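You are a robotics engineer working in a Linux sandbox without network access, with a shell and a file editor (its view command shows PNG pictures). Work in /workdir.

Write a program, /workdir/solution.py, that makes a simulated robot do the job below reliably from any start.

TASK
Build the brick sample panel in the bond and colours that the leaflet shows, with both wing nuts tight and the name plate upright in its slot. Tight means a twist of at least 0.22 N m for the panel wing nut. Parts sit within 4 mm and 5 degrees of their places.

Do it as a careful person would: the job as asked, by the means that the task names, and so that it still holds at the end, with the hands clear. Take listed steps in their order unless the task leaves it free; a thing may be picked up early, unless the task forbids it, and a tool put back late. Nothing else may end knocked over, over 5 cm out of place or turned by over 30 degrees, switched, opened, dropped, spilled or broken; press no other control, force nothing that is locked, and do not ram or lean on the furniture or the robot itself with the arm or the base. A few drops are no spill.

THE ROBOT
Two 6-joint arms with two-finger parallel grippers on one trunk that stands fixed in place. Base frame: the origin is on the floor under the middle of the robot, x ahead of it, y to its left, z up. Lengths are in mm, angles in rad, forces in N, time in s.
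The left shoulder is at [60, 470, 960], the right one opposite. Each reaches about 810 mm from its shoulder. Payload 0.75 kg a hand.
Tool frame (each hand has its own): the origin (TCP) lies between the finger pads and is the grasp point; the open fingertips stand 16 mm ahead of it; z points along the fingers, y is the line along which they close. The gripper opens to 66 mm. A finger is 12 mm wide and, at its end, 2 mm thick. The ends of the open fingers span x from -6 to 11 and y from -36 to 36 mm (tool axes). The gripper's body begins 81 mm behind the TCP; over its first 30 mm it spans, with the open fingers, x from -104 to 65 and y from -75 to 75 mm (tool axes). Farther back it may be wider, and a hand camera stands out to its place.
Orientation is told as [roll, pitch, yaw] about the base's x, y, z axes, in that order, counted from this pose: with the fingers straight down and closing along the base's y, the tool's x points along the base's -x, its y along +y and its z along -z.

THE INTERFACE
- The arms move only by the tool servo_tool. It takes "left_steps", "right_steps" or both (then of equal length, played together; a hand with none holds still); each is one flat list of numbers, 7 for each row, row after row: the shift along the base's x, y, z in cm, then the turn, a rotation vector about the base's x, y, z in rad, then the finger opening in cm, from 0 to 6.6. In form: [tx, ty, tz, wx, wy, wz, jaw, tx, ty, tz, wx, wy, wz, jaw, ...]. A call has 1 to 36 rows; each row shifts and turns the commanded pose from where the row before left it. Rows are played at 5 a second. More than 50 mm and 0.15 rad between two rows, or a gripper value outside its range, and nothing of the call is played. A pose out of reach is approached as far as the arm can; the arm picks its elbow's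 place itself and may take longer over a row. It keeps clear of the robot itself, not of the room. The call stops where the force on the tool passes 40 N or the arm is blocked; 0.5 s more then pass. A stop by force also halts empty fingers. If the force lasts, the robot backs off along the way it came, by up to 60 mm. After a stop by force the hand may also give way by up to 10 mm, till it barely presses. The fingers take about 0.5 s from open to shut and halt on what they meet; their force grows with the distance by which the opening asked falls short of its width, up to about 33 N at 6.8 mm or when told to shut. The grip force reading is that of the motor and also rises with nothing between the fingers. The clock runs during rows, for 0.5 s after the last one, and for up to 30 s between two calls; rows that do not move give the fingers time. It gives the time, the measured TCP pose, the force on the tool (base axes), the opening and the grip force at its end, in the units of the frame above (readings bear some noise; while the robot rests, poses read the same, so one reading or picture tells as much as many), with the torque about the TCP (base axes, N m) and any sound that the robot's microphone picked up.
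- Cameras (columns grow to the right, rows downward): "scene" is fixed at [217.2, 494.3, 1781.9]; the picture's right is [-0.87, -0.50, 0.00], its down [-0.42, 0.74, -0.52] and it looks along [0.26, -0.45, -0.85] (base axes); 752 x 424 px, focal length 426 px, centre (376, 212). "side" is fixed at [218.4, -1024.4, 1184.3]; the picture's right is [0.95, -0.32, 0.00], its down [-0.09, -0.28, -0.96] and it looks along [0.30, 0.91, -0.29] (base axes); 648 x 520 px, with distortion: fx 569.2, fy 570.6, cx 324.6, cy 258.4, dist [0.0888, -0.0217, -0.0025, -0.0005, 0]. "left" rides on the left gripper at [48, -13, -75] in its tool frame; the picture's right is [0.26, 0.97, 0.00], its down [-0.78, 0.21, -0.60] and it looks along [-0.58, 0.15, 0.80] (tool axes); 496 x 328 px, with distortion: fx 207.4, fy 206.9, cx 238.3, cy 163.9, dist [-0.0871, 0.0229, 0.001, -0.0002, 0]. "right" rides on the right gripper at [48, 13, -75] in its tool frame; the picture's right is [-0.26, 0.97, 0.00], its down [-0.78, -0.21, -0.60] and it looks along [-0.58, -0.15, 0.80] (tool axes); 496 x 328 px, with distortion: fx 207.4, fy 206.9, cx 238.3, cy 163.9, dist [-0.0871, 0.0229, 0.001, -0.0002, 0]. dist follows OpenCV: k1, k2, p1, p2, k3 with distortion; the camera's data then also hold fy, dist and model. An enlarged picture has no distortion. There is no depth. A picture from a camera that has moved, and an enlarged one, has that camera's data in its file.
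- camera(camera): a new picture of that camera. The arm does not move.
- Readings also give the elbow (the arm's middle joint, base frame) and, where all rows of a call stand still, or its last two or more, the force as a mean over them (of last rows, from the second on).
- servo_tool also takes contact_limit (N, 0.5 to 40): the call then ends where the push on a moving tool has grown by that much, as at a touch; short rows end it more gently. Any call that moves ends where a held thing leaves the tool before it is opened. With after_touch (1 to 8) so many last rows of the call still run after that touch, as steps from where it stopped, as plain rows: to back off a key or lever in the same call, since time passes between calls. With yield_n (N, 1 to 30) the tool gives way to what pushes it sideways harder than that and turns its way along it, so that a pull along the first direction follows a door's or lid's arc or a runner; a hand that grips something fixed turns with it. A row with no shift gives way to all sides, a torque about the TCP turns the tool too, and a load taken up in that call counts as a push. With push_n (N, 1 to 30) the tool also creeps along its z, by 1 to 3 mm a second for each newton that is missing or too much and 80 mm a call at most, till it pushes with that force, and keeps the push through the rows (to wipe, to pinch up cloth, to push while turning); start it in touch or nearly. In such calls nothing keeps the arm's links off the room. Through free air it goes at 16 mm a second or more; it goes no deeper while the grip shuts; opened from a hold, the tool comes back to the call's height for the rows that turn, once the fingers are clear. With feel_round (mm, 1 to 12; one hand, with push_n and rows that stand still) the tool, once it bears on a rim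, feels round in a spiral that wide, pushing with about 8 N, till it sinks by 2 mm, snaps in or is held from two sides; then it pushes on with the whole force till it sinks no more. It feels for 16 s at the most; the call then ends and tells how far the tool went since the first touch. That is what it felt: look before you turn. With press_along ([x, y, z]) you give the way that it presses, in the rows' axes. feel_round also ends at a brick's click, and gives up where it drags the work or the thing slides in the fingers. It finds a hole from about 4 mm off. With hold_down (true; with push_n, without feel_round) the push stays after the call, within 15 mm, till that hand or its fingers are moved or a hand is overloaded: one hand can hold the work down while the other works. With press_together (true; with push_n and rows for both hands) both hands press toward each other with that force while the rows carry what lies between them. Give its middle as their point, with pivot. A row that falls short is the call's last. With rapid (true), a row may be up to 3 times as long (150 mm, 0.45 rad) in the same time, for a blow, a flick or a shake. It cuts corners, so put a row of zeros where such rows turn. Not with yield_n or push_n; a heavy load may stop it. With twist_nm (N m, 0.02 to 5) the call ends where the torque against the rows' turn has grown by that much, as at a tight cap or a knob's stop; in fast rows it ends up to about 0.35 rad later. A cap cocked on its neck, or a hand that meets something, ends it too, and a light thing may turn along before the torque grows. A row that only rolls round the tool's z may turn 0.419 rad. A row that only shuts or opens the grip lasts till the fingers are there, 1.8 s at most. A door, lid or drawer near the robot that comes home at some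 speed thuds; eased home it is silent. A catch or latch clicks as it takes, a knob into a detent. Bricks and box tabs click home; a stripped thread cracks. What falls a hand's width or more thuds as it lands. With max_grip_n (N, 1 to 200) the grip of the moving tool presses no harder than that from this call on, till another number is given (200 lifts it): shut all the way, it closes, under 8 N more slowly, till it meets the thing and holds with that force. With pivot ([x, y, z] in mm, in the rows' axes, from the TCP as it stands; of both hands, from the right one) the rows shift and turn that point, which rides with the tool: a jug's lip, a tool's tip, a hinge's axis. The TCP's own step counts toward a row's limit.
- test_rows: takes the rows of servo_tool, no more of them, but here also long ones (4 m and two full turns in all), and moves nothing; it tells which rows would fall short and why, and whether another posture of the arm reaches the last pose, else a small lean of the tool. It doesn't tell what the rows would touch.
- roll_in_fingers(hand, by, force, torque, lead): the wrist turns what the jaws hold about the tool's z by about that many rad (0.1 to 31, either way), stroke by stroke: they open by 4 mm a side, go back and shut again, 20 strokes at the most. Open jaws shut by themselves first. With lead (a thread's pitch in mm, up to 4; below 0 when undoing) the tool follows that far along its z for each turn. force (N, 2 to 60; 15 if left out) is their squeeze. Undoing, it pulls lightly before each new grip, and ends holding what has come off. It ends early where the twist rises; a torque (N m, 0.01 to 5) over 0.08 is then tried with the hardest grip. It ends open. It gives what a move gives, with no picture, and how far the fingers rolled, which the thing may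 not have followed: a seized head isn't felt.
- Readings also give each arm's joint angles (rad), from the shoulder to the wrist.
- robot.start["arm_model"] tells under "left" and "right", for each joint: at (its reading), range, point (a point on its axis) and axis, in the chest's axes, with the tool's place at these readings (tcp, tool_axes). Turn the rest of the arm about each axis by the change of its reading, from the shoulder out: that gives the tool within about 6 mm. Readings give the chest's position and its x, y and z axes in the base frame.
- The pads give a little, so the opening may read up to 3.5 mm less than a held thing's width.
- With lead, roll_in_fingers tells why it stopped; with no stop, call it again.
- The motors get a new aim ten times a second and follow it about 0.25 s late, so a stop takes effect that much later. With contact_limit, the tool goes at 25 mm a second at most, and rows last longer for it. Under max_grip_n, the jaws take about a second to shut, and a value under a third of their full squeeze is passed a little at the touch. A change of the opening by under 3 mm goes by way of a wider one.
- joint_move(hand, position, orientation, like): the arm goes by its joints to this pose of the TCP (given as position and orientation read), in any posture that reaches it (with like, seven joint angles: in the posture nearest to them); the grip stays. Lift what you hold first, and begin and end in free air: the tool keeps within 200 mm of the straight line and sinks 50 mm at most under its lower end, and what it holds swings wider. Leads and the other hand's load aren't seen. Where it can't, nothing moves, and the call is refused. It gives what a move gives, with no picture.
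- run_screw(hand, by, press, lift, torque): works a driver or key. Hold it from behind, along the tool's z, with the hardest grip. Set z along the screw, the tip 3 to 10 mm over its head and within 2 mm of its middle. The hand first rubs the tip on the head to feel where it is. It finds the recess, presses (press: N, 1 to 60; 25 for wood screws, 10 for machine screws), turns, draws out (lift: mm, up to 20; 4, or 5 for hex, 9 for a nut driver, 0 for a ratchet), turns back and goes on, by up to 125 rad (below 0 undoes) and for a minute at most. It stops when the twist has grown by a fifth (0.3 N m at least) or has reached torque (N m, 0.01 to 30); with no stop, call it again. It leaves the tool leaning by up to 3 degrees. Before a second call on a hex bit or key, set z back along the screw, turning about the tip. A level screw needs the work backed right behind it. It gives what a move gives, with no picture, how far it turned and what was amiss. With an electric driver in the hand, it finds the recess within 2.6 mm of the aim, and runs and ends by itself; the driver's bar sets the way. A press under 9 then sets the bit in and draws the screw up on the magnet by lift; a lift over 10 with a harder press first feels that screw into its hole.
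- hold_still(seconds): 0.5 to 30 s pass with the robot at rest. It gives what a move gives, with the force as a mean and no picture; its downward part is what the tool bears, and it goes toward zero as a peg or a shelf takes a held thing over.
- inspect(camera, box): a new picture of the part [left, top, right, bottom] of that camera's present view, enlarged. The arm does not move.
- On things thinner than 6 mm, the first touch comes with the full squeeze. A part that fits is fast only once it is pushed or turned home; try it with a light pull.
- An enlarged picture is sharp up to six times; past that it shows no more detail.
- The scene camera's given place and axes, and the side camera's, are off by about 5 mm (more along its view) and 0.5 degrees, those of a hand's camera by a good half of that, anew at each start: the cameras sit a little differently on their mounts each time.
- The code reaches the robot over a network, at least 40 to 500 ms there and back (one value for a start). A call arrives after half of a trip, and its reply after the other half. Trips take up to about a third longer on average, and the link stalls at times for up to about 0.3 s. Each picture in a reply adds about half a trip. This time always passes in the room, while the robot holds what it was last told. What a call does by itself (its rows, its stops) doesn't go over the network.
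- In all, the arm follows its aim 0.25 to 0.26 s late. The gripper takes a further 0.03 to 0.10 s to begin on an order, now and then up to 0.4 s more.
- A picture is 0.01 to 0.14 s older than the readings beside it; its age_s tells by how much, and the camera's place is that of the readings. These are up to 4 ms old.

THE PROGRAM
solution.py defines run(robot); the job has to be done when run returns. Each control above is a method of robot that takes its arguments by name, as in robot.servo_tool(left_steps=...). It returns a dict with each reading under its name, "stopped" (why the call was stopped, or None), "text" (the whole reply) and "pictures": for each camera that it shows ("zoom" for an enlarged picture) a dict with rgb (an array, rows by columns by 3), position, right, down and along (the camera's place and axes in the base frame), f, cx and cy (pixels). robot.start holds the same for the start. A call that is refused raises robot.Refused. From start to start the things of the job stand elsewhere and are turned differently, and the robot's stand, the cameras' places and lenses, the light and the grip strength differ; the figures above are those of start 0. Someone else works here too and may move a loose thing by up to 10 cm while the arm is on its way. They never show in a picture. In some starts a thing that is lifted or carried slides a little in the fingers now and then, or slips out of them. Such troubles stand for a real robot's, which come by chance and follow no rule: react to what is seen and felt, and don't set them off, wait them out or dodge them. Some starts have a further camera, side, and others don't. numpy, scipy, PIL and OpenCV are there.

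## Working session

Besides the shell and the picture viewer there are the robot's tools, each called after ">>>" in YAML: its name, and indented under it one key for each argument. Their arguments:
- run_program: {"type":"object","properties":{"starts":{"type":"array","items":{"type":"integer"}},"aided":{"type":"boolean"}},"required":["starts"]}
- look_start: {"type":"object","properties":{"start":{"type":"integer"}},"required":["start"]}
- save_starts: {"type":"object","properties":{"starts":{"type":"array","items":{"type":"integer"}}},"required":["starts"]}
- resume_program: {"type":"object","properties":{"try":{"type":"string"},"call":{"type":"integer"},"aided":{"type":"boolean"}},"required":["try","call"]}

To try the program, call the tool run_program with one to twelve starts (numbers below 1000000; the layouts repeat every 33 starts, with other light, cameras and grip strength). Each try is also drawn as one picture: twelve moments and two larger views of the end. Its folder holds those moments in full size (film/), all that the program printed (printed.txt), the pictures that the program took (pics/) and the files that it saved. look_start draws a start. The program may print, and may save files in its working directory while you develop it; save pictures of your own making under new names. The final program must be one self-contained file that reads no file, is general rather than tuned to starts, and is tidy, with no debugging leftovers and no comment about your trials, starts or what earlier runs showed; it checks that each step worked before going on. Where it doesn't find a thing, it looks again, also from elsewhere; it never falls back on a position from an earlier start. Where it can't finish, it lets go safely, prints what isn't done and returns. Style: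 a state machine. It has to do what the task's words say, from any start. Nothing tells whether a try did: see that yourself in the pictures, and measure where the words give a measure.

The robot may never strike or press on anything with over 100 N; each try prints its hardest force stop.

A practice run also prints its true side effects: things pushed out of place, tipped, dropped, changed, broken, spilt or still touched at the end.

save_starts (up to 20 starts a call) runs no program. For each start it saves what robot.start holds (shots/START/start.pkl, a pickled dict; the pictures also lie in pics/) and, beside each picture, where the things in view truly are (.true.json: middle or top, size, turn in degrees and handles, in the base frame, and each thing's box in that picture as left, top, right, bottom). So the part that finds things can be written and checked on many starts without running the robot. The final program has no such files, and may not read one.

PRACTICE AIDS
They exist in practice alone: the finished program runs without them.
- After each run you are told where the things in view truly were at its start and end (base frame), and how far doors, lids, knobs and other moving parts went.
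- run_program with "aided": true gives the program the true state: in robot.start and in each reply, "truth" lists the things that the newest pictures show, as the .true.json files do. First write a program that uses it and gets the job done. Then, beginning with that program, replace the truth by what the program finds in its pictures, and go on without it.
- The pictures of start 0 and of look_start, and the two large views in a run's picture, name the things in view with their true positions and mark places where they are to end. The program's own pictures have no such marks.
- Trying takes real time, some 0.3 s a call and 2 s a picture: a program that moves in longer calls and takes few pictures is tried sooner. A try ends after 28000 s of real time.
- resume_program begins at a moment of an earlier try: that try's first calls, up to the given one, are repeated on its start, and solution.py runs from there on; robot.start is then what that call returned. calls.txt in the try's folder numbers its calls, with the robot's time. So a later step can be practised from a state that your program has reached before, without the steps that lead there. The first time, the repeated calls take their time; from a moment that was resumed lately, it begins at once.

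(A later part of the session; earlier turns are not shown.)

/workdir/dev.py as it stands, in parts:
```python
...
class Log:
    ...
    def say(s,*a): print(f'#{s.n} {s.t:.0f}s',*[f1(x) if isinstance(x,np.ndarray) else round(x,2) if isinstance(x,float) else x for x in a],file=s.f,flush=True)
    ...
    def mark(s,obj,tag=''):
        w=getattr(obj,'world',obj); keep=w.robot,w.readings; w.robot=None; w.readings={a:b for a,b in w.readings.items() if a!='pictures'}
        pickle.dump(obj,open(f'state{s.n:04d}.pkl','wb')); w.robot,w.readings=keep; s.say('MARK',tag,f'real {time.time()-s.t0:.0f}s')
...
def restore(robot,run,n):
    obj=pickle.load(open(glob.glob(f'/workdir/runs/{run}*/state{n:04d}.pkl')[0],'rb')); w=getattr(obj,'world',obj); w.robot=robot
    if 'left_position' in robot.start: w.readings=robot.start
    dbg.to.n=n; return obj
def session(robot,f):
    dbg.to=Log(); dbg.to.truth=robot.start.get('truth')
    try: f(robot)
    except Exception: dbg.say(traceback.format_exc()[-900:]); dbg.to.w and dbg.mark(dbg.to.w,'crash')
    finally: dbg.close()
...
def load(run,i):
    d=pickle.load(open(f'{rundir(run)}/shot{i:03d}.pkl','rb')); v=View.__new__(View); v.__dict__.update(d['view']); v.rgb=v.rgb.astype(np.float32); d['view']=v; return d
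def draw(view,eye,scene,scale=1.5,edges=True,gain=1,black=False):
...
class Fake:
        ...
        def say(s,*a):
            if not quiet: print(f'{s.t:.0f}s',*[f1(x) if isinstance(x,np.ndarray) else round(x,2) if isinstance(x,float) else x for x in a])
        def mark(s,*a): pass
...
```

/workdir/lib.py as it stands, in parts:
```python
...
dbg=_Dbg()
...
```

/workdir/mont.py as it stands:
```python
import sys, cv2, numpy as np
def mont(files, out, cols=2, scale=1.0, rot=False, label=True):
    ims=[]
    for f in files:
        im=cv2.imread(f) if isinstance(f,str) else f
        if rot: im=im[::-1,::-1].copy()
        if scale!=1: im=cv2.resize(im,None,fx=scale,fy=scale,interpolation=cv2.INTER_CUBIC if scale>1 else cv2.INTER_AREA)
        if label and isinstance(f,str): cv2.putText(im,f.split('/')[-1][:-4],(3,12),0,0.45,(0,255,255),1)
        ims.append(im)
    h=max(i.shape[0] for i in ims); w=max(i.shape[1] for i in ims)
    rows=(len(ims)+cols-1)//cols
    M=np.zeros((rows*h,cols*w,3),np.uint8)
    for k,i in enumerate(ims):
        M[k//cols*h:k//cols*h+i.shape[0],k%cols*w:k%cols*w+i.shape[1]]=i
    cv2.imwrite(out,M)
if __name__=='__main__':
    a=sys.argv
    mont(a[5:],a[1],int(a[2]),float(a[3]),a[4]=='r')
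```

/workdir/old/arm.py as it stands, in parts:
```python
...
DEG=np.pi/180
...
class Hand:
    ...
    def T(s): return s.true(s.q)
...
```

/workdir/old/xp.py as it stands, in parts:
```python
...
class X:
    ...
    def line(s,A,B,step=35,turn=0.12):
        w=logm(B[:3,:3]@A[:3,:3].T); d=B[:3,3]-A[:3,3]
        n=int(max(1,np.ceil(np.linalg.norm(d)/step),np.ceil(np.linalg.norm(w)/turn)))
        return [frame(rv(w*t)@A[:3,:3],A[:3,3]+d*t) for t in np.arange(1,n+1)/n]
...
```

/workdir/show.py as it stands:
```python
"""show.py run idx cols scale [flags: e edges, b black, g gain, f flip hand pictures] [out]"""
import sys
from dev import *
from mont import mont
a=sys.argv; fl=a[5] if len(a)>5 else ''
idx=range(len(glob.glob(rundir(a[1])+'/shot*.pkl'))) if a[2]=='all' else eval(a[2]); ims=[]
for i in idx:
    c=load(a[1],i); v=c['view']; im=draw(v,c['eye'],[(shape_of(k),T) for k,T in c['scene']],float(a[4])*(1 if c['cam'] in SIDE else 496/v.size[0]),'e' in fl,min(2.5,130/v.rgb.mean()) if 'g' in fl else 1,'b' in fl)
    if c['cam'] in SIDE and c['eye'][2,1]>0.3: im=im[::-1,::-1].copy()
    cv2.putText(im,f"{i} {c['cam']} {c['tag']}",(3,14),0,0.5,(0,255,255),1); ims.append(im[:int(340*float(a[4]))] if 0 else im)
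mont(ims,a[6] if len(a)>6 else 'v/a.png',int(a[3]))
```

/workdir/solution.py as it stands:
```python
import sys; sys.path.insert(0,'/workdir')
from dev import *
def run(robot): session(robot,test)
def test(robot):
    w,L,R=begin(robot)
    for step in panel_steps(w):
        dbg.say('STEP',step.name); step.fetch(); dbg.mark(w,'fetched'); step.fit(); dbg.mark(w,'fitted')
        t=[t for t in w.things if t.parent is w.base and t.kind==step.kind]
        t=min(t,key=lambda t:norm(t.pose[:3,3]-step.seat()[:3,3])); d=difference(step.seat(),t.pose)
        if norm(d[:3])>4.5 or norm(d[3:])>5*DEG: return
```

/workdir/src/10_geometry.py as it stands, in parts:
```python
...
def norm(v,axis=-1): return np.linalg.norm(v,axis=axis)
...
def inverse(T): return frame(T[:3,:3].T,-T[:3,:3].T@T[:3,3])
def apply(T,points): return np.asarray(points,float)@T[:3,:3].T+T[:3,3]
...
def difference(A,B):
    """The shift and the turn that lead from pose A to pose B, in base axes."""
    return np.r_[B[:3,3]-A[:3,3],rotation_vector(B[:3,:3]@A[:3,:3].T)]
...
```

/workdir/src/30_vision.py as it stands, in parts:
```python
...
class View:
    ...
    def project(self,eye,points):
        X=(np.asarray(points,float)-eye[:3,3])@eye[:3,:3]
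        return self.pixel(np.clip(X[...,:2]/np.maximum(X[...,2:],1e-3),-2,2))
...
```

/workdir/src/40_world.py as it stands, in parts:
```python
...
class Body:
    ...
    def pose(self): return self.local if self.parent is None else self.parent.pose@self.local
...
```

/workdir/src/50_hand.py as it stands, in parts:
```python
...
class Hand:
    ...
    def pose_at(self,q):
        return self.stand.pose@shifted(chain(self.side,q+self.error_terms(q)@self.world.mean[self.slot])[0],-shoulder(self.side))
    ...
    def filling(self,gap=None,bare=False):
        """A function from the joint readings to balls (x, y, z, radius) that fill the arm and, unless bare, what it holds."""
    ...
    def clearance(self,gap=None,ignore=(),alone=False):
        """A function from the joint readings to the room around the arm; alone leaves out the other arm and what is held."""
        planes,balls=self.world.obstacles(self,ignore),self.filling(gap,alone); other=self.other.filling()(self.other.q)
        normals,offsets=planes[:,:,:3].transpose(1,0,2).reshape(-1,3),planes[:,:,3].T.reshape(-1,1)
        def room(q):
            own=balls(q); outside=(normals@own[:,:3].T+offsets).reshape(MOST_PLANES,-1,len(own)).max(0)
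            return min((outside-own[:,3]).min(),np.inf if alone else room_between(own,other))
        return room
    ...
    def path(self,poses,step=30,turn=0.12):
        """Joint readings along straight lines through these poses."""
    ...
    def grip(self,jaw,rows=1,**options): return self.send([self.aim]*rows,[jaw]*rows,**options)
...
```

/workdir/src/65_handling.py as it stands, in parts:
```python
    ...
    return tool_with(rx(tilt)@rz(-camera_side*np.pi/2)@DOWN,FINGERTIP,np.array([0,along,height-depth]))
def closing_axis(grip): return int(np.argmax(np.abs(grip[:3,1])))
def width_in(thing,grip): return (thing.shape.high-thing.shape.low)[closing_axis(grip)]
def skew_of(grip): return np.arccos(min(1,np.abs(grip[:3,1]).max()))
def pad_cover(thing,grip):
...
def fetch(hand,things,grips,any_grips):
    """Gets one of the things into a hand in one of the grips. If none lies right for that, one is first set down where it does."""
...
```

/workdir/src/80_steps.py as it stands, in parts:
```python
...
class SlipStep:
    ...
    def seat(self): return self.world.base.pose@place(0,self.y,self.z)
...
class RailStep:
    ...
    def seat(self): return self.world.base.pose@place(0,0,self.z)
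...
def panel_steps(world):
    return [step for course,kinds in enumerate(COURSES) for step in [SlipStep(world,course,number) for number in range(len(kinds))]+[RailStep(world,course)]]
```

```bash
cd /workdir && cat src/72_rails.py src/76_nuts.py src/80_steps.py dev.py lib.py; cat runs/036*/solution.py
```

```text
# Threading a rail. One hand lifts it from the table, the other takes it over from the front, with
# a level tool, sets one hole after the other on its rod and lets it down.
RAIL_HEIGHT=WEB+2*LIP
HOLES=np.array([[0,ROD_Y,LIP],[0,-ROD_Y,LIP]])
ROD_TIPS=np.array([[0,ROD_Y,ROD_TOP],[0,-ROD_Y,ROD_TOP]])
def rail_grips(hand,places):
    """Grips from above, at these distances from the middle toward the hand's side."""
    return [top_grip(RAIL_HEIGHT,RAIL_HEIGHT-1-5.4*np.sin(tilt),-hand.side*tilt,-hand.side*camera_side,along*hand.side)
        for along in places for tilt in np.array([30,40,45,20,10])*DEG for camera_side in (1,-1)]
def front_grip(hand,depth):
    return tool_with(pointing(-20*DEG*hand.side,np.pi/2,hand.side*np.pi/2),FINGERTIP,np.array([depth-RAIL_WIDTH/2,-2*hand.side,RAIL_HEIGHT/2]))
def over_rods(base,offsets):
    """A rail's pose when its left and right holes lie at these offsets from the rods' tips."""
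    left,right=ROD_TIPS+offsets; y=unit(left-right)
    return base.pose@tool_with(axes(EZ-y*y[2],y),HOLES[0],left)
def hole_offsets(base,rail): return apply(inverse(base.pose)@rail.pose,HOLES)-ROD_TIPS
def thread(hand,seat,deep):
    """Puts the held rail on the rods, the far hole first, and lets it drop on its seat; deep tells of a grip over its whole width."""
    world,rail,watcher=hand.world,hand.held,hand.other; far=int(hand.side>0); tips=apply(world.base.pose,ROD_TIPS)
    def offsets(at_far,at_near): return np.outer(np.roll([at_far,at_near],far),EZ)
    def at(offsets): return over_rods(world.base,offsets)@inverse(held)
    def look(both):
        world.look(watcher.name,tips[far],130)
        if both: world.look('scene',tips[1-far],150)
        dbg.say('holes',hole_offsets(world.base,rail))
    held=rail.local; lowest=(inverse(world.base.pose)@seat())[2,3]+LIP-ROD_TOP+(40 if deep else 13)
    watch(watcher,tips,tips[far]+[-150,70*watcher.side,70],room_needed(hand,[hand.pose]+[shifted(at(offsets(10,24)),[x,0,0]) for x in (0,-60,-120)]))
    hand.travel(at(offsets(25,39))); rail.loosen(pad_doubt(inverse(held),1.5,1))
    for _ in range(2):
        look(True); held=rail.local; hand.settle(at(offsets(6,20)),apply(held,HOLES),0.8,3)
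    for hole,aim in ((far,offsets(-7,9)),(1-far,np.maximum(offsets(-12,-9),lowest))):
        for _ in range(6):
            hand.move(at(aim),step=4,turn=0.02,touch=True); rail.loosen(doubt_of(0.3,(1,0.4,0.2))); look(hole!=far)
            seen=hole_offsets(world.base,rail)[hole]
            if seen[2]<-3: break
            aim[hole,:2]-=seen[:2]*[1,hole==far]
        else: raise Trouble('a hole of the rail does not go on its rod')
    hand.move(at(offsets(lowest,lowest)),step=12,touch=True); dbg.state(hand,'low'); dbg.true(rail)
    let_go(hand,seat(),doubt_of((1,1,3),(0.6,2,0.2)),world.base); hand.send([hand.aim]*4,np.linspace(18,52 if deep else 19,4))
    here=shifted(hand.pose,-10*deep*EZ); hand.move(back(here,28),back(here,50),step=7,touch=True)
    world.look(watcher.name); world.look(hand.name); dbg.true(rail,'seated'); dbg.say('rel',difference(seat(),rail.pose)*[1,1,1,57,57,57],rail.match)
# A wing nut. No wrist gets above the rods, so a level hand swings round the rod, a quarter turn at a time,
# with the wings in turn along its fingers and across them.
SWING_LEAN,SWING,SWING_JAW=87*DEG,45*DEG,58.
def bend_wrist(hand,way,jaw):
    """Takes the wrist through its straight posture, in the free air near the hand's home."""
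    if hand.wrist!=way:
        q=np.array([0.25,-0.25,2.05,0,0.3*hand.wrist,0]); hand.travel(hand.pose_at(q),jaw)
        hand.play(list(np.linspace(hand.q,hand.q*[1,1,1,1,-1,1],5)[1:]))
    if hand.wrist!=way: raise Trouble(f'the {hand.name} wrist does not bend over')
def rod_foot(hand): return apply(hand.world.base.pose,[0,hand.side*ROD_Y,0])
def facing(hand):
    d=rod_foot(hand)-shoulder(hand.side); return np.arctan2(d[1],d[0])
def at_wings(hand,swing,height):
    """The level tool round a nut whose underside is at this height."""
    return tool_with(pointing(facing(hand)+swing,SWING_LEAN),[FINGERTIP[0],0,-2],np.r_[rod_foot(hand)[:2],height+20])
# The steps of the job, in the leaflet's order
COURSES=(('full brown','full brown'),('half red','full buff','half red'),('full brown','full brown'),('half buff','full red','half buff'))
def loose(world,kind): return [thing for thing in world.things if thing.kind==kind and thing.parent is None]
def course_floor(course): return CHANNEL_FLOOR+course*(SLIP_HEIGHT+WEB)

class SlipStep:
    """A course is laid from the left; each slip is slid against the one before it, and the last comes down along its rod."""
    def __init__(self,world,course,number):
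        kinds=COURSES[course]; lengths=[2*shape_of(kind).high[1] for kind in kinds]
        self.world,self.kind,self.z=world,kinds[number],course_floor(course)
        self.name=f'the {self.kind} slip {number+1} of course {course+1}'
        self.y,self.toward,self.aside=ROD_Y-4-sum(lengths[:number])-lengths[number]/2,1,4+2*number
        if number==len(kinds)-1: self.y,self.toward,self.aside=4-ROD_Y+lengths[number]/2,-1,-2
    def seat(self): return self.world.base.pose@place(0,self.y,self.z)
    def fetch(self):
        things=loose(self.world,self.kind); options=[]
        for hand in self.world.hands.values():
            grips,lean=grips_to_lay(hand,self.seat()); at_hand=any(thing.pose[1,3]*hand.side>0 for thing in things)
            options.append((lean-8*DEG*at_hand,hand.side,hand,grips)); dbg.say(hand.name,'lean',lean/DEG)
        *_,self.hand,grips=min(options)
        fetch(self.hand,things,grips,slip_grips)
    def fit(self): lay(self.hand,self.seat,self.toward,self.aside)

class RailStep:
    def __init__(self,world,course):
        self.world,self.kind,self.z=world,'rail',course_floor(course)+SLIP_HEIGHT-LIP
        self.name,self.deep=f'the rail on course {course+1}',course<len(COURSES)-1
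    def seat(self): return self.world.base.pose@place(0,0,self.z)
    def fetch(self):
        self.hand=self.world.hands['right' if self.seat()[1,3]<0 else 'left']; giver=self.hand.other
        fetch(giver,sorted(loose(self.world,'rail'),key=lambda rail:rail.pose[0,3])[:1],rail_grips(giver,[40]),lambda hand:rail_grips(hand,[0,25,50,70]))
        hand_over(giver,place(480,20*self.hand.side,960),front_grip(self.hand,RAIL_WIDTH+2 if self.deep else 11))
    def fit(self): thread(self.hand,self.seat,self.deep)

def panel_steps(world):
    return [step for course,kinds in enumerate(COURSES) for step in [SlipStep(world,course,number) for number in range(len(kinds))]+[RailStep(world,course)]]
import lib,pickle,time,glob,json,os,traceback
from lib import *
np.set_printoptions(precision=2,suppress=True,linewidth=220)
def f1(a,n=1): return '['+' '.join(f'{v:.{n}f}' for v in np.ravel(a))+']'
class Log:
    def __init__(s,n=0,pics=True): s.f=open('log.txt','w'); s.n=n; s.k=0; s.rec=[]; s.truth=None; s.t=0; s.pics=pics; s.t0=time.time(); s.pic=None; s.w=None
    def say(s,*a): print(f'#{s.n} {s.t:.0f}s',*[f1(x) if isinstance(x,np.ndarray) else round(x,2) if isinstance(x,float) else x for x in a],file=s.f,flush=True)
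    def called(s,w,c,a,r):
        s.n+=1; s.t=r.get('time',s.t); s.w=w
        if r.get('truth'): s.truth=r['truth']
        for p in r.get('pictures',{}).values(): s.pic=p
        extra=[l for l in r['text'].split('\n') if not l.startswith(('time','left_','right_','chest','pictures','truth','left joints','right joints','taken','stops so')) and 'an f, cx' not in l]
        if extra: s.say('TEXT',str(extra)[:260])
    def keep(s,w,name,view,tag=''):
        d=dict(view=view.__dict__|{'rgb':view.rgb.astype(np.uint8)},cam=name,tag=tag,eye=w.cameras[name].pose,scene=[(b.kind,b.pose) for b in w.bodies()],truth=s.truth,
            r={a:b for a,b in w.readings.items() if a not in('pictures','text','arm_model','truth')},n=s.n,load={h:w.hands[h].load for h in SIDE})
        pickle.dump(d,open(f'shot{s.k:03d}.pkl','wb')); s.k+=1; return s.k-1
    def learnt(s,w,name,view,start,quality,n,size):
        k=s.keep(w,name,view); now=w.mean; B=[w.hands[h] for h in SIDE if h==name]+[t for t in w.things if t.parent in w.hands.values()]
        after=[b.pose for b in B]; w.mean=start; before=[b.pose for b in B]; w.mean=now
        s.say('look',k,name,f'q{quality:.2f} n{n} x{size:.1f}',*[f"{getattr(b,'kind','hand')}{f1(difference(a,c)[:3])}{f1(difference(a,c)[3:]/DEG)}"+(f' m{b.match:.2f}' if getattr(b,'match',None) is not None else '') for b,a,c in zip(B,before,after)])
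    def played(s,h,start,qs,direction,touch,why):
        s.rec.append(dict(h=h.name,start=start,goal=qs[-1],q=h.q,aim=h.aim,d=direction,touch=touch,why=why,load=h.load,n=len(qs),F=h.reading('force'),M=h.reading('wrist_torque'),lag=h.lag.copy()))
    def snap(s,w,name,at=None,span=None,tag=''): s.say('snap',s.keep(w,name,w.picture(name,None if at is None else np.array(at,float),span),tag),name,tag)
    def state(s,h,tag=''): s.say(tag,h.name,h.pose[:3,3],'q',f1(h.q,2),'F',f1(h.reading('force')),'M',f1(h.reading('wrist_torque'),2),'gap',h.gap,h.reading('gripper_force'))
    def true(s,thing,tag=''):
        c=apply(thing.pose,(thing.shape.low+thing.shape.high)/2); name={'full':'brick slip','half':'half brick slip','rail':'joint rail','plate':'name plate','nut':'panel wing nut'}[thing.kind.split()[0]]
        t=min([t for t in s.truth or [] if t['name']==name],key=lambda t:norm(t['centre']-c),default=None)
        s.say(tag,thing.kind,'est',c,f'yaw {yaw_of(thing.pose)/DEG:.1f} tilt {tilt_of(thing.pose)/DEG:.1f}',*(('| true',f1(t['centre'],0),wrap(t['yaw']+90,180),t['tilt']) if t and norm(t['centre']-c)<120 else ()))
    def mark(s,obj,tag=''):
        w=getattr(obj,'world',obj); keep=w.robot,w.readings; w.robot=None; w.readings={a:b for a,b in w.readings.items() if a!='pictures'}
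        pickle.dump(obj,open(f'state{s.n:04d}.pkl','wb')); w.robot,w.readings=keep; s.say('MARK',tag,f'real {time.time()-s.t0:.0f}s')
    def close(s): pickle.dump(s.rec,open('rec.pkl','wb'))
def restore(robot,run,n):
    obj=pickle.load(open(glob.glob(f'/workdir/runs/{run}*/state{n:04d}.pkl')[0],'rb')); w=getattr(obj,'world',obj); w.robot=robot
    if 'left_position' in robot.start: w.readings=robot.start
    dbg.to.n=n; return obj
def session(robot,f):
    dbg.to=Log(); dbg.to.truth=robot.start.get('truth')
    try: f(robot)
    except Exception: dbg.say(traceback.format_exc()[-900:]); dbg.to.w and dbg.mark(dbg.to.w,'crash')
    finally: dbg.close()
def populate(w,truth,doubt=1.0):
    pl=[t for t in truth if t['name']=='name plate'][0]['centre']; B=place(pl[0]-20,pl[1]-335,740)
    w.base=w.add('base',B,lying(0.3,0.03)); w.table=w.add('table',np.eye(4),None,w.base); w.add('leaflet',place(35,-290,0),None,w.base); rank={}
    for t in sorted(truth,key=lambda t:t['centre'][0]):
        T=place(*t['centre'][:2],740,wrap(np.radians(t['yaw']+90),np.pi)); left=t['centre'][1]>0; d=lying(0.4*doubt,0.35*doubt)
        if t['name']=='brick slip':
            k=rank[left]=rank.get(left,-1)+1; w.add('full '+(['buff','brown','brown'],['brown','red','brown'])[left][k],T,d)
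        if t['name']=='half brick slip': w.add('half '+('red' if left else 'buff'),T,d)
        if t['name']=='joint rail': w.add('rail',T,d)
        if t['name']=='name plate': w.add('holder',T,d); w.add('plate',shifted(T,5*EZ),d)
        if t['name']=='panel wing nut': w.add('nut',T,d)
def begin(robot):
    w=World(robot); populate(w,robot.start['truth'])
    for h in w.hands.values(): w.learn(h.name,w.lenses[h.name],h.fingers)
    for n in w.lenses: w.learn(n,w.lenses[n])
    for h in w.hands.values(): h.take_over()
    return w,w.hands['left'],w.hands['right']
def last(k=-1): return sorted(glob.glob('/workdir/runs/*'))[k]
def rundir(run): return last() if run=='-' else glob.glob(f'/workdir/runs/{run}*')[0]
def load(run,i):
    d=pickle.load(open(f'{rundir(run)}/shot{i:03d}.pkl','rb')); v=View.__new__(View); v.__dict__.update(d['view']); v.rgb=v.rgb.astype(np.float32); d['view']=v; return d
def draw(view,eye,scene,scale=1.5,edges=True,gain=1,black=False):
    im=cv2.resize(np.clip(view.rgb[:,:,::-1]*gain,0,255).astype(np.uint8),None,fx=scale,fy=scale,interpolation=cv2.INTER_CUBIC if scale>1 else cv2.INTER_AREA)
    if edges:
        p=Pieces(view,eye,scene,range(len(scene)))
        if len(p):
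            for n,h,k in zip(p.middle,p.half,matches(*p.steps(4,3))):
                a,b=[tuple((((view.pixel(n+s*h*0.6)+0.5)*scale-0.5)*16).astype(int)) for s in (-1,1)]
                cv2.line(im,a,b,(0,255,0) if k>0.25 else (255,0,255),1,cv2.LINE_AA,4)
    if black:
        px=np.mgrid[2:view.size[0]:6,2:view.size[1]:6].reshape(2,-1).T; k=cast(scene,eye[:3,3],view.rays(eye,px))[1]
        for kind,col in (('black',(0,128,255)),('paper',(255,128,0))):
            for q in px[k==PAINT[kind]]: cv2.circle(im,tuple((q*scale).astype(int)),1,col,-1)
    return im
class Fake:
    """offline robot that only has a start"""
    def __init__(s,n): s.start=pickle.load(open(f'/workdir/shots/{n}/start.pkl','rb')); s.truth=[]; seen=set(); [ (s.truth.append(t),seen.add(str(t['centre']))) for f in sorted(glob.glob(f'/workdir/shots/{n}/pics/*.true.json')) for t in json.load(open(f))['things'] if str(t['centre']) not in seen]

def offline(quiet=False):
    """no robot: the joints go where they are told, and what is believed is true"""
    class Off(Log):
        def __init__(s): s.n=0; s.t=0; s.truth=None; s.rec=[]; s.w=None; s.looks=0
        def say(s,*a):
            if not quiet: print(f'{s.t:.0f}s',*[f1(x) if isinstance(x,np.ndarray) else round(x,2) if isinstance(x,float) else x for x in a])
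        def mark(s,*a): pass
        def snap(s,*a,**k): pass
        def true(s,*a): pass
        def state(s,*a): pass
        def close(s): pass
    dbg.to=Off()
    def send(h,aims,jaws,**o):
        r=h.world.readings=dict(h.world.readings); dbg.to.t+=0.7+0.2*len(h.rows(aims,jaws)); r['time']+=1; h.aim,h.jaw=aims[-1],jaws[-1]; gap=h.jaw; dbg.to.w=h.world
        for t in h.world.things:
            if t.kind.split()[0] in MASS:
                T=inverse(t.pose)@h.pose; line=apply(T,FINGERTIP-4*EZ+np.arange(-35,35,0.25)[:,None]*EY)
                inside=((line>t.shape.low)&(line<t.shape.high)).all(1)
                if inside[90:190].any(): gap=max(gap,inside.sum()/4,20 if t.kind[:4]=='half' else 0)
        r[h.name+'_finger_gap']=gap
    def play(h,qs,jaw=None,touch=False,**o):
        aims=list(qs); h.aim=h.q; h.world.readings=dict(h.world.readings); h.world.readings[h.name+'_joint angles']=np.insert(qs[-1],2,0)
        return send(h,aims,np.broadcast_to(h.jaw if jaw is None else jaw,len(qs)))
    def learn(w,*a,**k):
        dbg.to.looks+=1
        for t in w.things: t.match=0.7
        return 0.7
    def locate(w,thing,poses,doubt,views): thing.put(poses[0],doubt,thing.parent); thing.match=0.7
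    World.locate=locate
    Hand.send,Hand.play,Hand.take_over,World.learn,World.picture=send,play,lambda h:None,learn,lambda *a,**k:None
def fake_world(n):
    r=Fake(n); w=World(r); populate(w,r.truth); return w,w.hands['left'],w.hands['right']
"""development loader: all parts of src in one namespace, with the logging hooks"""
import glob as _g
class _Quiet:
    def __getattr__(self,k): return lambda *a,**k: None
class _Dbg:
    to=_Quiet()
    def __getattr__(self,k): return getattr(self.to,k)
dbg=_Dbg()
for _f in sorted(_g.glob('/workdir/src/*.py')): exec(compile(open(_f).read(),_f,'exec'),globals())
import sys; sys.path.insert(0,'/workdir')
from dev import *
def run(robot): session(robot,test)
def test(robot):
    w=restore(robot,'013',74); L,R=w.hands['left'],w.hands['right']; h=R
    for a in (L,R): a.lag=np.tile([0.,1.,1.,1.],(6,1)); a.lag_cov=np.tile(np.diag([0.002,0.2,0.3,0.2])**2,(6,1,1))
    nut=h.held; p=nut.pose; let_go(h,p,doubt_of(1,(1,1,10)),w.base); h.rest(); h.grip(40); h.move(back(h.pose,45))
    def truth():
        t=[t for t in dbg.truth or [] if 'nut' in t['name']]; return t[0] if t else dict(yaw=0,centre=[0,0,1024])
    def rep(tag):
        nut.put(place(*rod_foot(h)[:2],nut.pose[2,3],(truth()['yaw']+90)*DEG),doubt_of((0.2,0.2,1),(0.3,0.3,40 if 0 else 3)),w.base); dbg.snap(w,'left',middle_of(nut),70,tag)
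        nut.put(place(*rod_foot(h)[:2],nut.pose[2,3],(truth()['yaw']+90)*DEG),doubt_of((0.2,0.2,1),(0.3,0.3,3)),w.base); w.look('right'); dbg.true(nut,tag)
    bend_wrist(h,-1,SWING_JAW); dbg.state(h,'bent'); z=p[2,3]
    h.travel(back(at_wings(h,0,z+5),60),SWING_JAW); rep('before'); h.move(at_wings(h,0,z)); rep('in'); h.settle(at_wings(h,0,z)); dbg.mark(w,'in')
    def arc(a,b,dz=0): return [at_wings(h,s,z+dz) for s in np.linspace(a,b,int(abs(b-a)/0.12)+2)[1:]]
    now=0
    for stroke in range(9):
        start=wrap(truth()['yaw']*DEG-facing(h)-25*DEG,np.pi/2)+25*DEG; start=min(start,SWING)
        h.play([h.joints_for(T) for T in arc(now,start)],SWING_JAW); dbg.say('miss',difference(at_wings(h,start,z),h.pose)[:3])
        h.grip(0); dbg.state(h,f'shut at {start/DEG:.0f}')
        why=h.play([h.joints_for(T) for T in arc(start,-SWING,-2)],touch=True); now=-SWING; dbg.state(h,why); dbg.say('miss',difference(at_wings(h,now,z),h.pose)*[1,1,1,57,57,57])
        h.grip(SWING_JAW); rep(f'stroke {stroke}'); z=nut.pose[2,3]
```

```bash
cd /workdir && python3 - <<'E'
import re
p='src/65_handling.py'; s=open(p).read()
s=s.replace("def closing_axis(grip): return int(np.argmax(np.abs(grip[:3,1])))","def closing_axis(grip): return int(np.argmax(np.abs(grip[:3,1])*[2,1,1]))")
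s=s.replace("def skew_of(grip): return np.arccos(min(1,np.abs(grip[:3,1]).max()))","def skew_of(grip): return np.arccos(min(1,abs(grip[closing_axis(grip),1])))")
open(p,'w').write(s)
E
cat > solution.py <<'E'
import sys; sys.path.insert(0,'/workdir')
from dev import *
def run(robot): session(robot,test)
def test(robot):
    w=restore(robot,'037',144)
    for step in panel_steps(w)[5:]:
        dbg.say('STEP',step.name); step.fetch(); dbg.mark(w,'fetched'); step.fit(); dbg.mark(w,'fitted')
        t=[t for t in w.things if t.parent is w.base and t.kind==step.kind]
        t=min(t,key=lambda t:norm(t.pose[:3,3]-step.seat()[:3,3])); d=difference(step.seat(),t.pose)
        if norm(d[:3])>4.5 or norm(d[3:])>5*DEG: return
E
```

```text
(no output)
```

>>> resume_program:
  try: "037_start0"
  call: 144
  aided: true

```text
start 0: the program ran to its end; ended at 226 s after 12 calls; force stops 2, the hardest at 40 N; side effects: panel slip is still touched; picture: runs/038_start0/film.png
truly, at the start (base frame, mm): brick slip middle [410.0, 321.0, 768.0], turned -96.0 degrees; brick slip middle [454.0, -444.0, 768.0], turned -91.0 degrees; joint rail middle [402.0, -55.0, 746.0], turned -94.0 degrees; half brick slip middle [565.0, 264.0, 768.0], turned -80.0 degrees; brick slip middle [391.0, -412.0, 768.0], turned -91.0 degrees; half brick slip middle [745.0, 181.0, 768.0], turned -124.0 degrees; joint rail middle [460.0, -60.0, 746.0], turned -90.0 degrees; brick slip middle [509.0, 304.0, 768.0], turned -94.0 degrees; brick slip middle [508.0, -458.0, 768.0], turned -85.0 degrees; joint rail middle [508.0, -60.0, 746.0], turned -90.0 degrees; half brick slip middle [566.0, -327.0, 768.0], turned -87.0 degrees; brick slip middle [461.0, 323.0, 768.0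], turned -93.0 degrees; half brick slip middle [626.0, -386.0, 768.0], turned -85.0 degrees; joint rail middle [568.0, -29.0, 746.0], turned -91.0 degrees; name plate middle [690.0, 275.0, 768.0], turned -90.0 degrees; panel wing nut middle [590.0, -514.0, 751.0], turned -119.0 degrees
truly, at the end (base frame, mm): brick slip middle [671.0, 43.0, 782.0], turned -90.0 degrees; brick slip middle [670.0, -163.0, 782.0], turned -90.0 degrees; joint rail middle [670.0, -60.0, 814.0], turned -90.0 degrees; half brick slip middle [668.0, 94.0, 847.0], turned -90.0 degrees; brick slip middle [671.0, -59.0, 845.0], turned -90.0 degrees; half brick slip middle [749.0, 181.0, 767.0], turned -121.0 degrees; joint rail middle [460.0, -60.0, 746.0], turned -90.0 degrees; brick slip middle [509.0, 304.0, 768.0], turned -94.0 degrees; brick slip middle [508.0, -458.0, 768.0], turned -85.0 degrees; joint rail middle [508.0, -60.0, 746.0], turned -90.0 degrees; half brick slip middle [566.0, -327.0, 768.0], turned -87.0 degrees; brick slip middle [461.0, 323.0, 768.0], turned -93.0 degrees; half brick slip middle [626.0, -386.0, 768.0], turned -85.0 degrees; joint rail middle [568.0, -29.0, 746.0], turned -91.0 degrees; name plate middle [690.0, 275.0, 768.0], turned -90.0 degrees; panel wing nut middle [590.0, -514.0, 751.0], turned -119.0 degrees
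```

```bash
cd /workdir && ./lg | tail -30; tail -15 runs/038*/calls.txt | cut -c1-260
```

```text
#144 0s skew [8.0 47.9 2.1 -9.2] 1 0.92
#144 0s pick half red left [744.9 181.0 739.9] z [0.7 0.2 -0.7] skew 48.15
#146 215s look 0 left q0.51 n372 x2.3 hand[-0.9 -0.5 -1.0][0.1 0.1 -0.2]
#146 215s seen half red est [745.0 180.9 768.4] yaw -33.9 tilt 0.0 | true [745 181 768] -34.0 0
#148 216s look 1 left q0.52 n267 x1.3 hand[0.1 0.8 -0.4][-0.0 0.1 0.1]
#151 220s miss [-1.3 0.1 -0.3]
#152 221s shut left [730.5 173.9 788.6] q [0.45 1.18 0.73 -0.18 0.38 -1.44] F [0.6 -0.8 2.0] M [-0.15 0.04 0.01] gap 19.5 32.9
#153 223s TEXT ['stopped in row 5 (left hand): the force on the tool passed its limit at 40 N (the readings are from after the stop); the commanded pose is now the measured one']
#155 223s locate half red [22.7 7.8 8.2 9.9 7.6 5.3 2.8 8.7]
#155 223s look 2 left q0.56 n113 x2.2 hand[-1.1 -0.6 -0.8][0.0 0.2 -0.0] half red[-2.7 0.3 -0.7][-0.7 -4.0 1.9] m0.57
#155 223s look 3 scene q0.36 n182 x2.0 half red[1.3 1.9 -0.3][0.6 -0.1 0.9] m0.22
#155 223s skew held half red est [739.4 185.0 778.7] yaw -29.5 tilt 48.4 | true [754 177 768] -31.0 47
#155 223s skew 3.78 0.57
#156 226s TEXT ['stopped in row 5 (left hand): the force on the tool passed its limit at 40 N (the readings are from after the stop); the commanded pose is now the measured one']
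#156 226s _grips(hand,thing,spot,grips))
    ~~~~~~~~~^^^^^^^^^^^^^^^^^^^^^^^^^^^^^^^^^^^^^^^^^^^^^^^^^^^^^^
  File "/workdir/src/65_handling.py", line 96, in set_aside
    put_down(hand,next(filter(suits,spots),spots[0]))
    ~~~~~~~~^^^^^^^^^^^^^^^^^^^^^^^^^^^^^^^^^^^^^^^^^
  File "/workdir/src/65_handling.py", line 87, in put_down
    make_room(hand,[at(0),at(80)]); hand.travel(at(25)); thing.loosen(pad_doubt(inverse(thing.local),2,2))
                                    ~~~~~~~~~~~^^^^^^^^
  File "/workdir/src/50_hand.py", line 207, in travel
    self.follow(corners,jaw,step)
    ~~~~~~~~~~~^^^^^^^^^^^^^^^^^^
  File "/workdir/src/50_hand.py", line 211, in follow
    if why: raise Trouble(why)
            ^^^^^^^^^^^^^^^^^^
lib.Trouble: stopped in row 5 (left hand): the force on the tool passed its limit at 40 N (the readings are from after the stop); the commanded pose is now the measured one
#156 226s MARK crash real 61s
142 199.1 s servo_tool
143 199.2 s inspect
144 199.6 s camera
145 214.6 s servo_tool
146 214.7 s camera
147 216.3 s servo_tool
148 216.4 s camera
149 217.7 s servo_tool
150 218.8 s servo_tool
151 220.1 s servo_tool
152 221.1 s servo_tool
153 222.9 s servo_tool
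154 223.0 s camera
155 223.2 s inspect
156 226.1 s servo_tool
```

```bash
cd /workdir && python3 show.py - all 2 1.3 e; python3 - <<'E'
import pickle,glob,numpy as np
np.set_printoptions(precision=3,suppress=True,linewidth=200)
for r in pickle.load(open(glob.glob('runs/038*/rec.pkl')[0],'rb')): print({k:(np.round(v,3) if isinstance(v,np.ndarray) else v) for k,v in r.items() if k not in('lag',)})
E
```

```text
{'h': 'left', 'start': array([ 0.757,  0.639,  0.885, -0.278,  1.047,  0.66 ]), 'goal': array([ 0.453,  0.904,  1.163, -0.272,  0.23 , -1.348]), 'q': array([ 0.457,  0.909,  1.162, -0.318,  0.234, -1.304]), 'aim': array([ 0.45 ,  0.892,  1.156, -0.275,  0.221, -1.351]), 'd': array([-1.,  1., -1.,  1., -1., -1.]), 'touch': False, 'why': None, 'load': 0.0, 'n': 23, 'F': [-4.5, 2.8, 2.0], 'M': [0.05, 0.14, 0.06]}
{'h': 'left', 'start': array([ 0.457,  0.909,  1.162, -0.318,  0.234, -1.304]), 'goal': array([ 0.449,  1.028,  0.979, -0.228,  0.285, -1.392]), 'q': array([ 0.449,  1.028,  0.977, -0.232,  0.29 , -1.395]), 'aim': array([ 0.444,  1.013,  0.972, -0.224,  0.284, -1.401]), 'd': array([-1.,  1., -1.,  1.,  1., -1.]), 'touch': False, 'why': None, 'load': 0.0, 'n': 2, 'F': [-7.1, 3.5, 2.2], 'M': [-0.02, -0.1, -0.01]}
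{'h': 'left', 'start': array([ 0.449,  1.028,  0.977, -0.232,  0.29 , -1.395]), 'goal': array([ 0.451,  1.028,  0.978, -0.229,  0.284, -1.392]), 'q': array([ 0.449,  1.03 ,  0.972, -0.229,  0.279, -1.393]), 'aim': array([ 0.45 ,  1.004,  0.974, -0.224,  0.272, -1.394]), 'd': array([ 1. ,  0.5, -0.5,  1. , -1. ,  1. ]), 'touch': False, 'why': None, 'load': 0.0, 'n': 1, 'F': [-0.2, 0.1, 1.3], 'M': [0.1, 0.08, -0.01]}
{'h': 'left', 'start': array([ 0.449,  1.03 ,  0.972, -0.229,  0.279, -1.393]), 'goal': array([ 0.451,  1.028,  0.978, -0.229,  0.284, -1.392]), 'q': array([ 0.449,  1.03 ,  0.976, -0.236,  0.283, -1.388]), 'aim': array([ 0.45 ,  0.977,  0.985, -0.225,  0.283, -1.396]), 'd': array([ 1. , -1. ,  1. ,  0.5,  1. ,  0.5]), 'touch': False, 'why': None, 'load': 0.0, 'n': 1, 'F': [7.2, -3.5, -4.7], 'M': [-0.02, -0.13, -0.01]}
{'h': 'left', 'start': array([ 0.449,  1.03 ,  0.976, -0.236,  0.283, -1.388]), 'goal': array([ 0.448,  1.181,  0.736, -0.184,  0.373, -1.441]), 'q': array([ 0.449,  1.175,  0.747, -0.19 ,  0.37 , -1.438]), 'aim': array([ 0.448,  1.164,  0.73 , -0.179,  0.372, -1.448]), 'd': array([ 0.5,  1. , -1. ,  1. ,  1. , -1. ]), 'touch': False, 'why': None, 'load': 0.0, 'n': 2, 'F': [-8.9, 4.0, 2.0], 'M': [-0.04, -0.14, -0.02]}
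{'h': 'left', 'start': array([ 0.447,  1.182,  0.726, -0.18 ,  0.379, -1.44 ]), 'goal': array([ 0.447,  1.059,  0.734, -0.153,  0.494, -1.47 ]), 'q': array([ 0.443,  1.168,  0.71 , -0.147,  0.471, -1.478]), 'aim': array([ 0.443,  1.168,  0.71 , -0.147,  0.471, -1.478]), 'd': array([ 0.5, -1. , -1. ,  1. ,  1. , -1. ]), 'touch': False, 'why': 'stopped in row 5 (left hand): the force on the tool passed its limit at 40 N (the readings are from after the stop); the commanded pose is now the measured one', 'load': 0.21, 'n': 4, 'F': [3.1, -0.9, -1.6], 'M': [0.07, 0.14, 0.01]}
{'h': 'left', 'start': array([ 0.443,  1.168,  0.71 , -0.147,  0.471, -1.478]), 'goal': array([ 0.943,  1.011,  0.77 , -0.058,  1.467, -0.565]), 'q': array([ 0.435,  1.147,  0.745, -0.112,  0.48 , -1.524]), 'aim': array([ 0.435,  1.147,  0.745, -0.112,  0.48 , -1.524]), 'd': array([ 1.,  1.,  1., -1., -1.,  1.]), 'touch': False, 'why': 'stopped in row 5 (left hand): the force on the tool passed its limit at 40 N (the readings are from after the stop); the commanded pose is now the measured one', 'load': 0.21, 'n': 17, 'F': [-8.4, 3.4, -0.1], 'M': [-0.04, -0.07, 0.0]}
```

View /workdir/v/a.png

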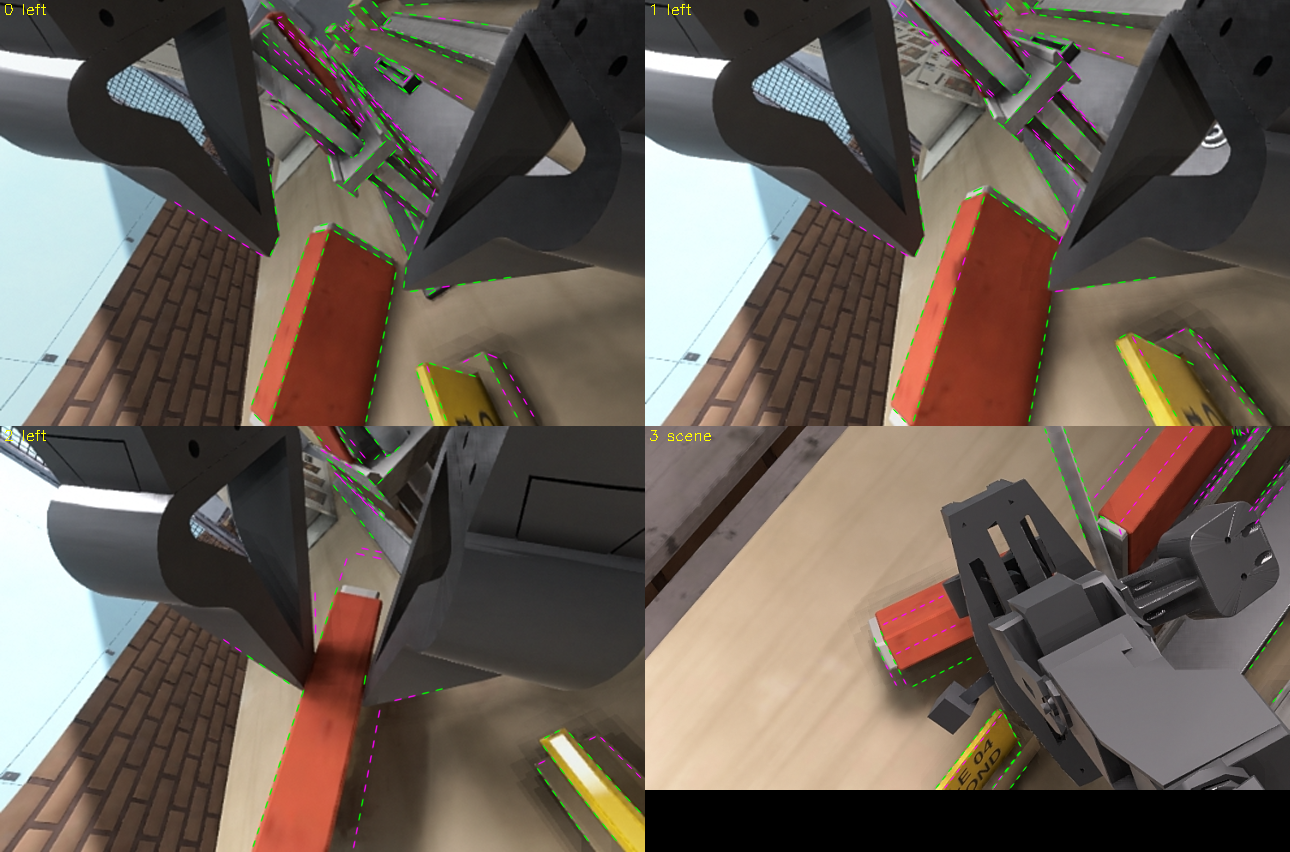

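View /workdir/runs/038_start0/film.png

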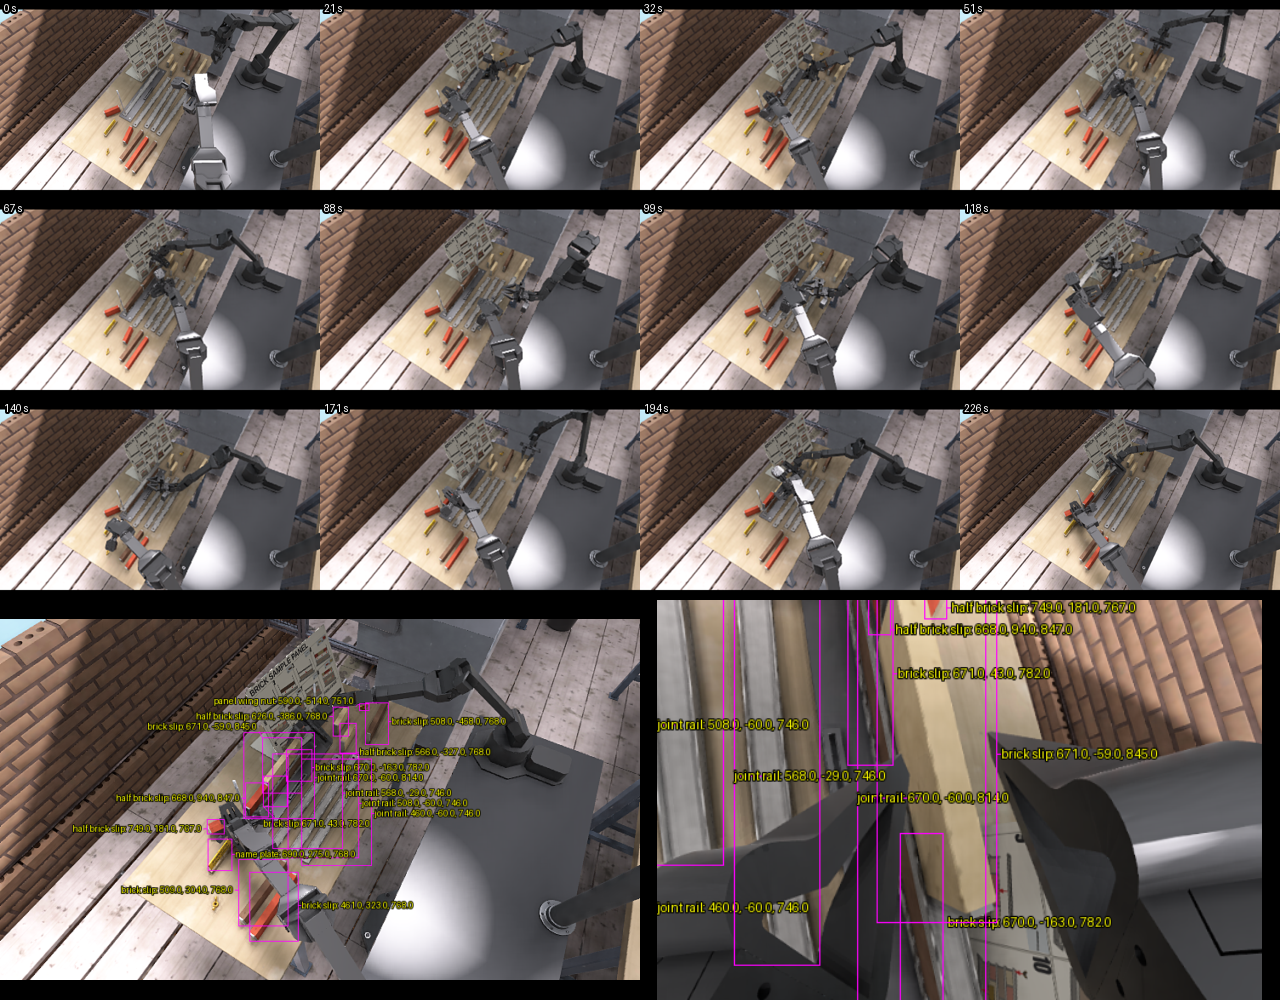

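```bash
cd /workdir && cat > t2.py <<'E'
from dev import *
dbg.to=type('Q',(),{'n':0,'__getattr__':lambda s,k:(lambda *a,**k:None)})()
w=pickle.load(open(glob.glob('runs/038*/state0156.pkl')[0],'rb')); h=w.hands['left']
rec=pickle.load(open(glob.glob('runs/038*/rec.pkl')[0],'rb'))
r=rec[-2]; f=h.filling(); rod=apply(w.base.pose,[0,ROD_Y,0])
for t in np.linspace(0,1,6):
    q=r['start']+(r['goal']-r['start'])*t; b=f(q); d=norm(b[:,:2]-rod[:2])-b[:,3]-4; k=np.argmin(d); T=h.pose_at(q)
    print(t,T[:3,3],'rod',round(d[k],1),'ball',apply(inverse(T),b[k,:3]),b[k,3],'room',h.clearance(alone=True)(q))
    # where the rod passes in the tool's frame
    print('   ',apply(inverse(T),[[*rod[:2],z] for z in (800,840,880,920,960,1000)]).round(0).tolist())
E
python3 t2.py
```

```text
0.0 [729.82 173.09 788.61] rod 11.1 ball [-12.58  31.97 -87.65] 13.0 room 5.818802
    [[-47.0, -17.0, -43.0], [-43.0, 13.0, -69.0], [-40.0, 43.0, -96.0], [-36.0, 72.0, -122.0], [-33.0, 102.0, -148.0], [-29.0, 132.0, -175.0]]
0.2 [730.47 172.9  802.61] rod 11.2 ball [-12.6   31.97 -87.66] 13.0 room 9.213501
    [[-48.0, -28.0, -34.0], [-44.0, 2.0, -60.0], [-41.0, 32.0, -87.0], [-37.0, 62.0, -113.0], [-34.0, 91.0, -140.0], [-30.0, 121.0, -166.0]]
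0.4 [730.79 172.8  816.62] rod 11.2 ball [-12.63  31.97 -87.66] 13.0 room 8.865967
    [[-49.0, -39.0, -25.0], [-46.0, -9.0, -51.0], [-42.0, 21.0, -78.0], [-39.0, 51.0, -104.0], [-35.0, 81.0, -131.0], [-32.0, 110.0, -157.0]]
0.6000000000000001 [730.78 172.79 830.63] rod 11.1 ball [-12.65  31.97 -87.67] 13.0 room 9.2122345
    [[-50.0, -49.0, -16.0], [-47.0, -19.0, -42.0], [-43.0, 11.0, -69.0], [-40.0, 40.0, -95.0], [-36.0, 70.0, -121.0], [-33.0, 100.0, -148.0]]
0.8 [730.45 172.88 844.62] rod 11.1 ball [-12.68  31.97 -87.67] 13.0 room 10.283813
    [[-52.0, -59.0, -6.0], [-48.0, -29.0, -33.0], [-45.0, 0.0, -59.0], [-41.0, 30.0, -85.0], [-38.0, 60.0, -112.0], [-34.0, 90.0, -138.0]]
1.0 [729.8  173.07 858.6 ] rod 11.0 ball [-12.7   31.97 -87.67] 13.0 room 9.830933
    [[-53.0, -69.0, 4.0], [-49.0, -39.0, -23.0], [-46.0, -10.0, -49.0], [-42.0, 20.0, -76.0], [-39.0, 50.0, -102.0], [-35.0, 80.0, -129.0]]
```

```bash
cd /workdir && cat > t3.py <<'E'
from dev import *
d=load('038',3); v=d['view']; S=2
im=draw(v,d['eye'],d['scene'],S,edges=False,gain=1.6)
for kind,T in d['scene']:
    if kind=='gripper' and T[1,3]>0:
        for low,high in (([-24,-76,-102],[28,76,-74]),([-104,-24,-140],[-45,24,-90]),([-45,-32,-160],[28,32,-102]),([38,-22,-98],[70,22,-68])):
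            C=np.array(list(itertools.product(*zip(low,high)))); P=v.project(d['eye'],apply(T,C))*S
            for i in range(8):
                for j in range(i):
                    if (C[i]!=C[j]).sum()==1: cv2.line(im,tuple(P[i].astype(int)),tuple(P[j].astype(int)),(0,255,0),1,cv2.LINE_AA)
cv2.imwrite('v/a.png',im)
E
python3 t3.py
```

```text
(no output)
```

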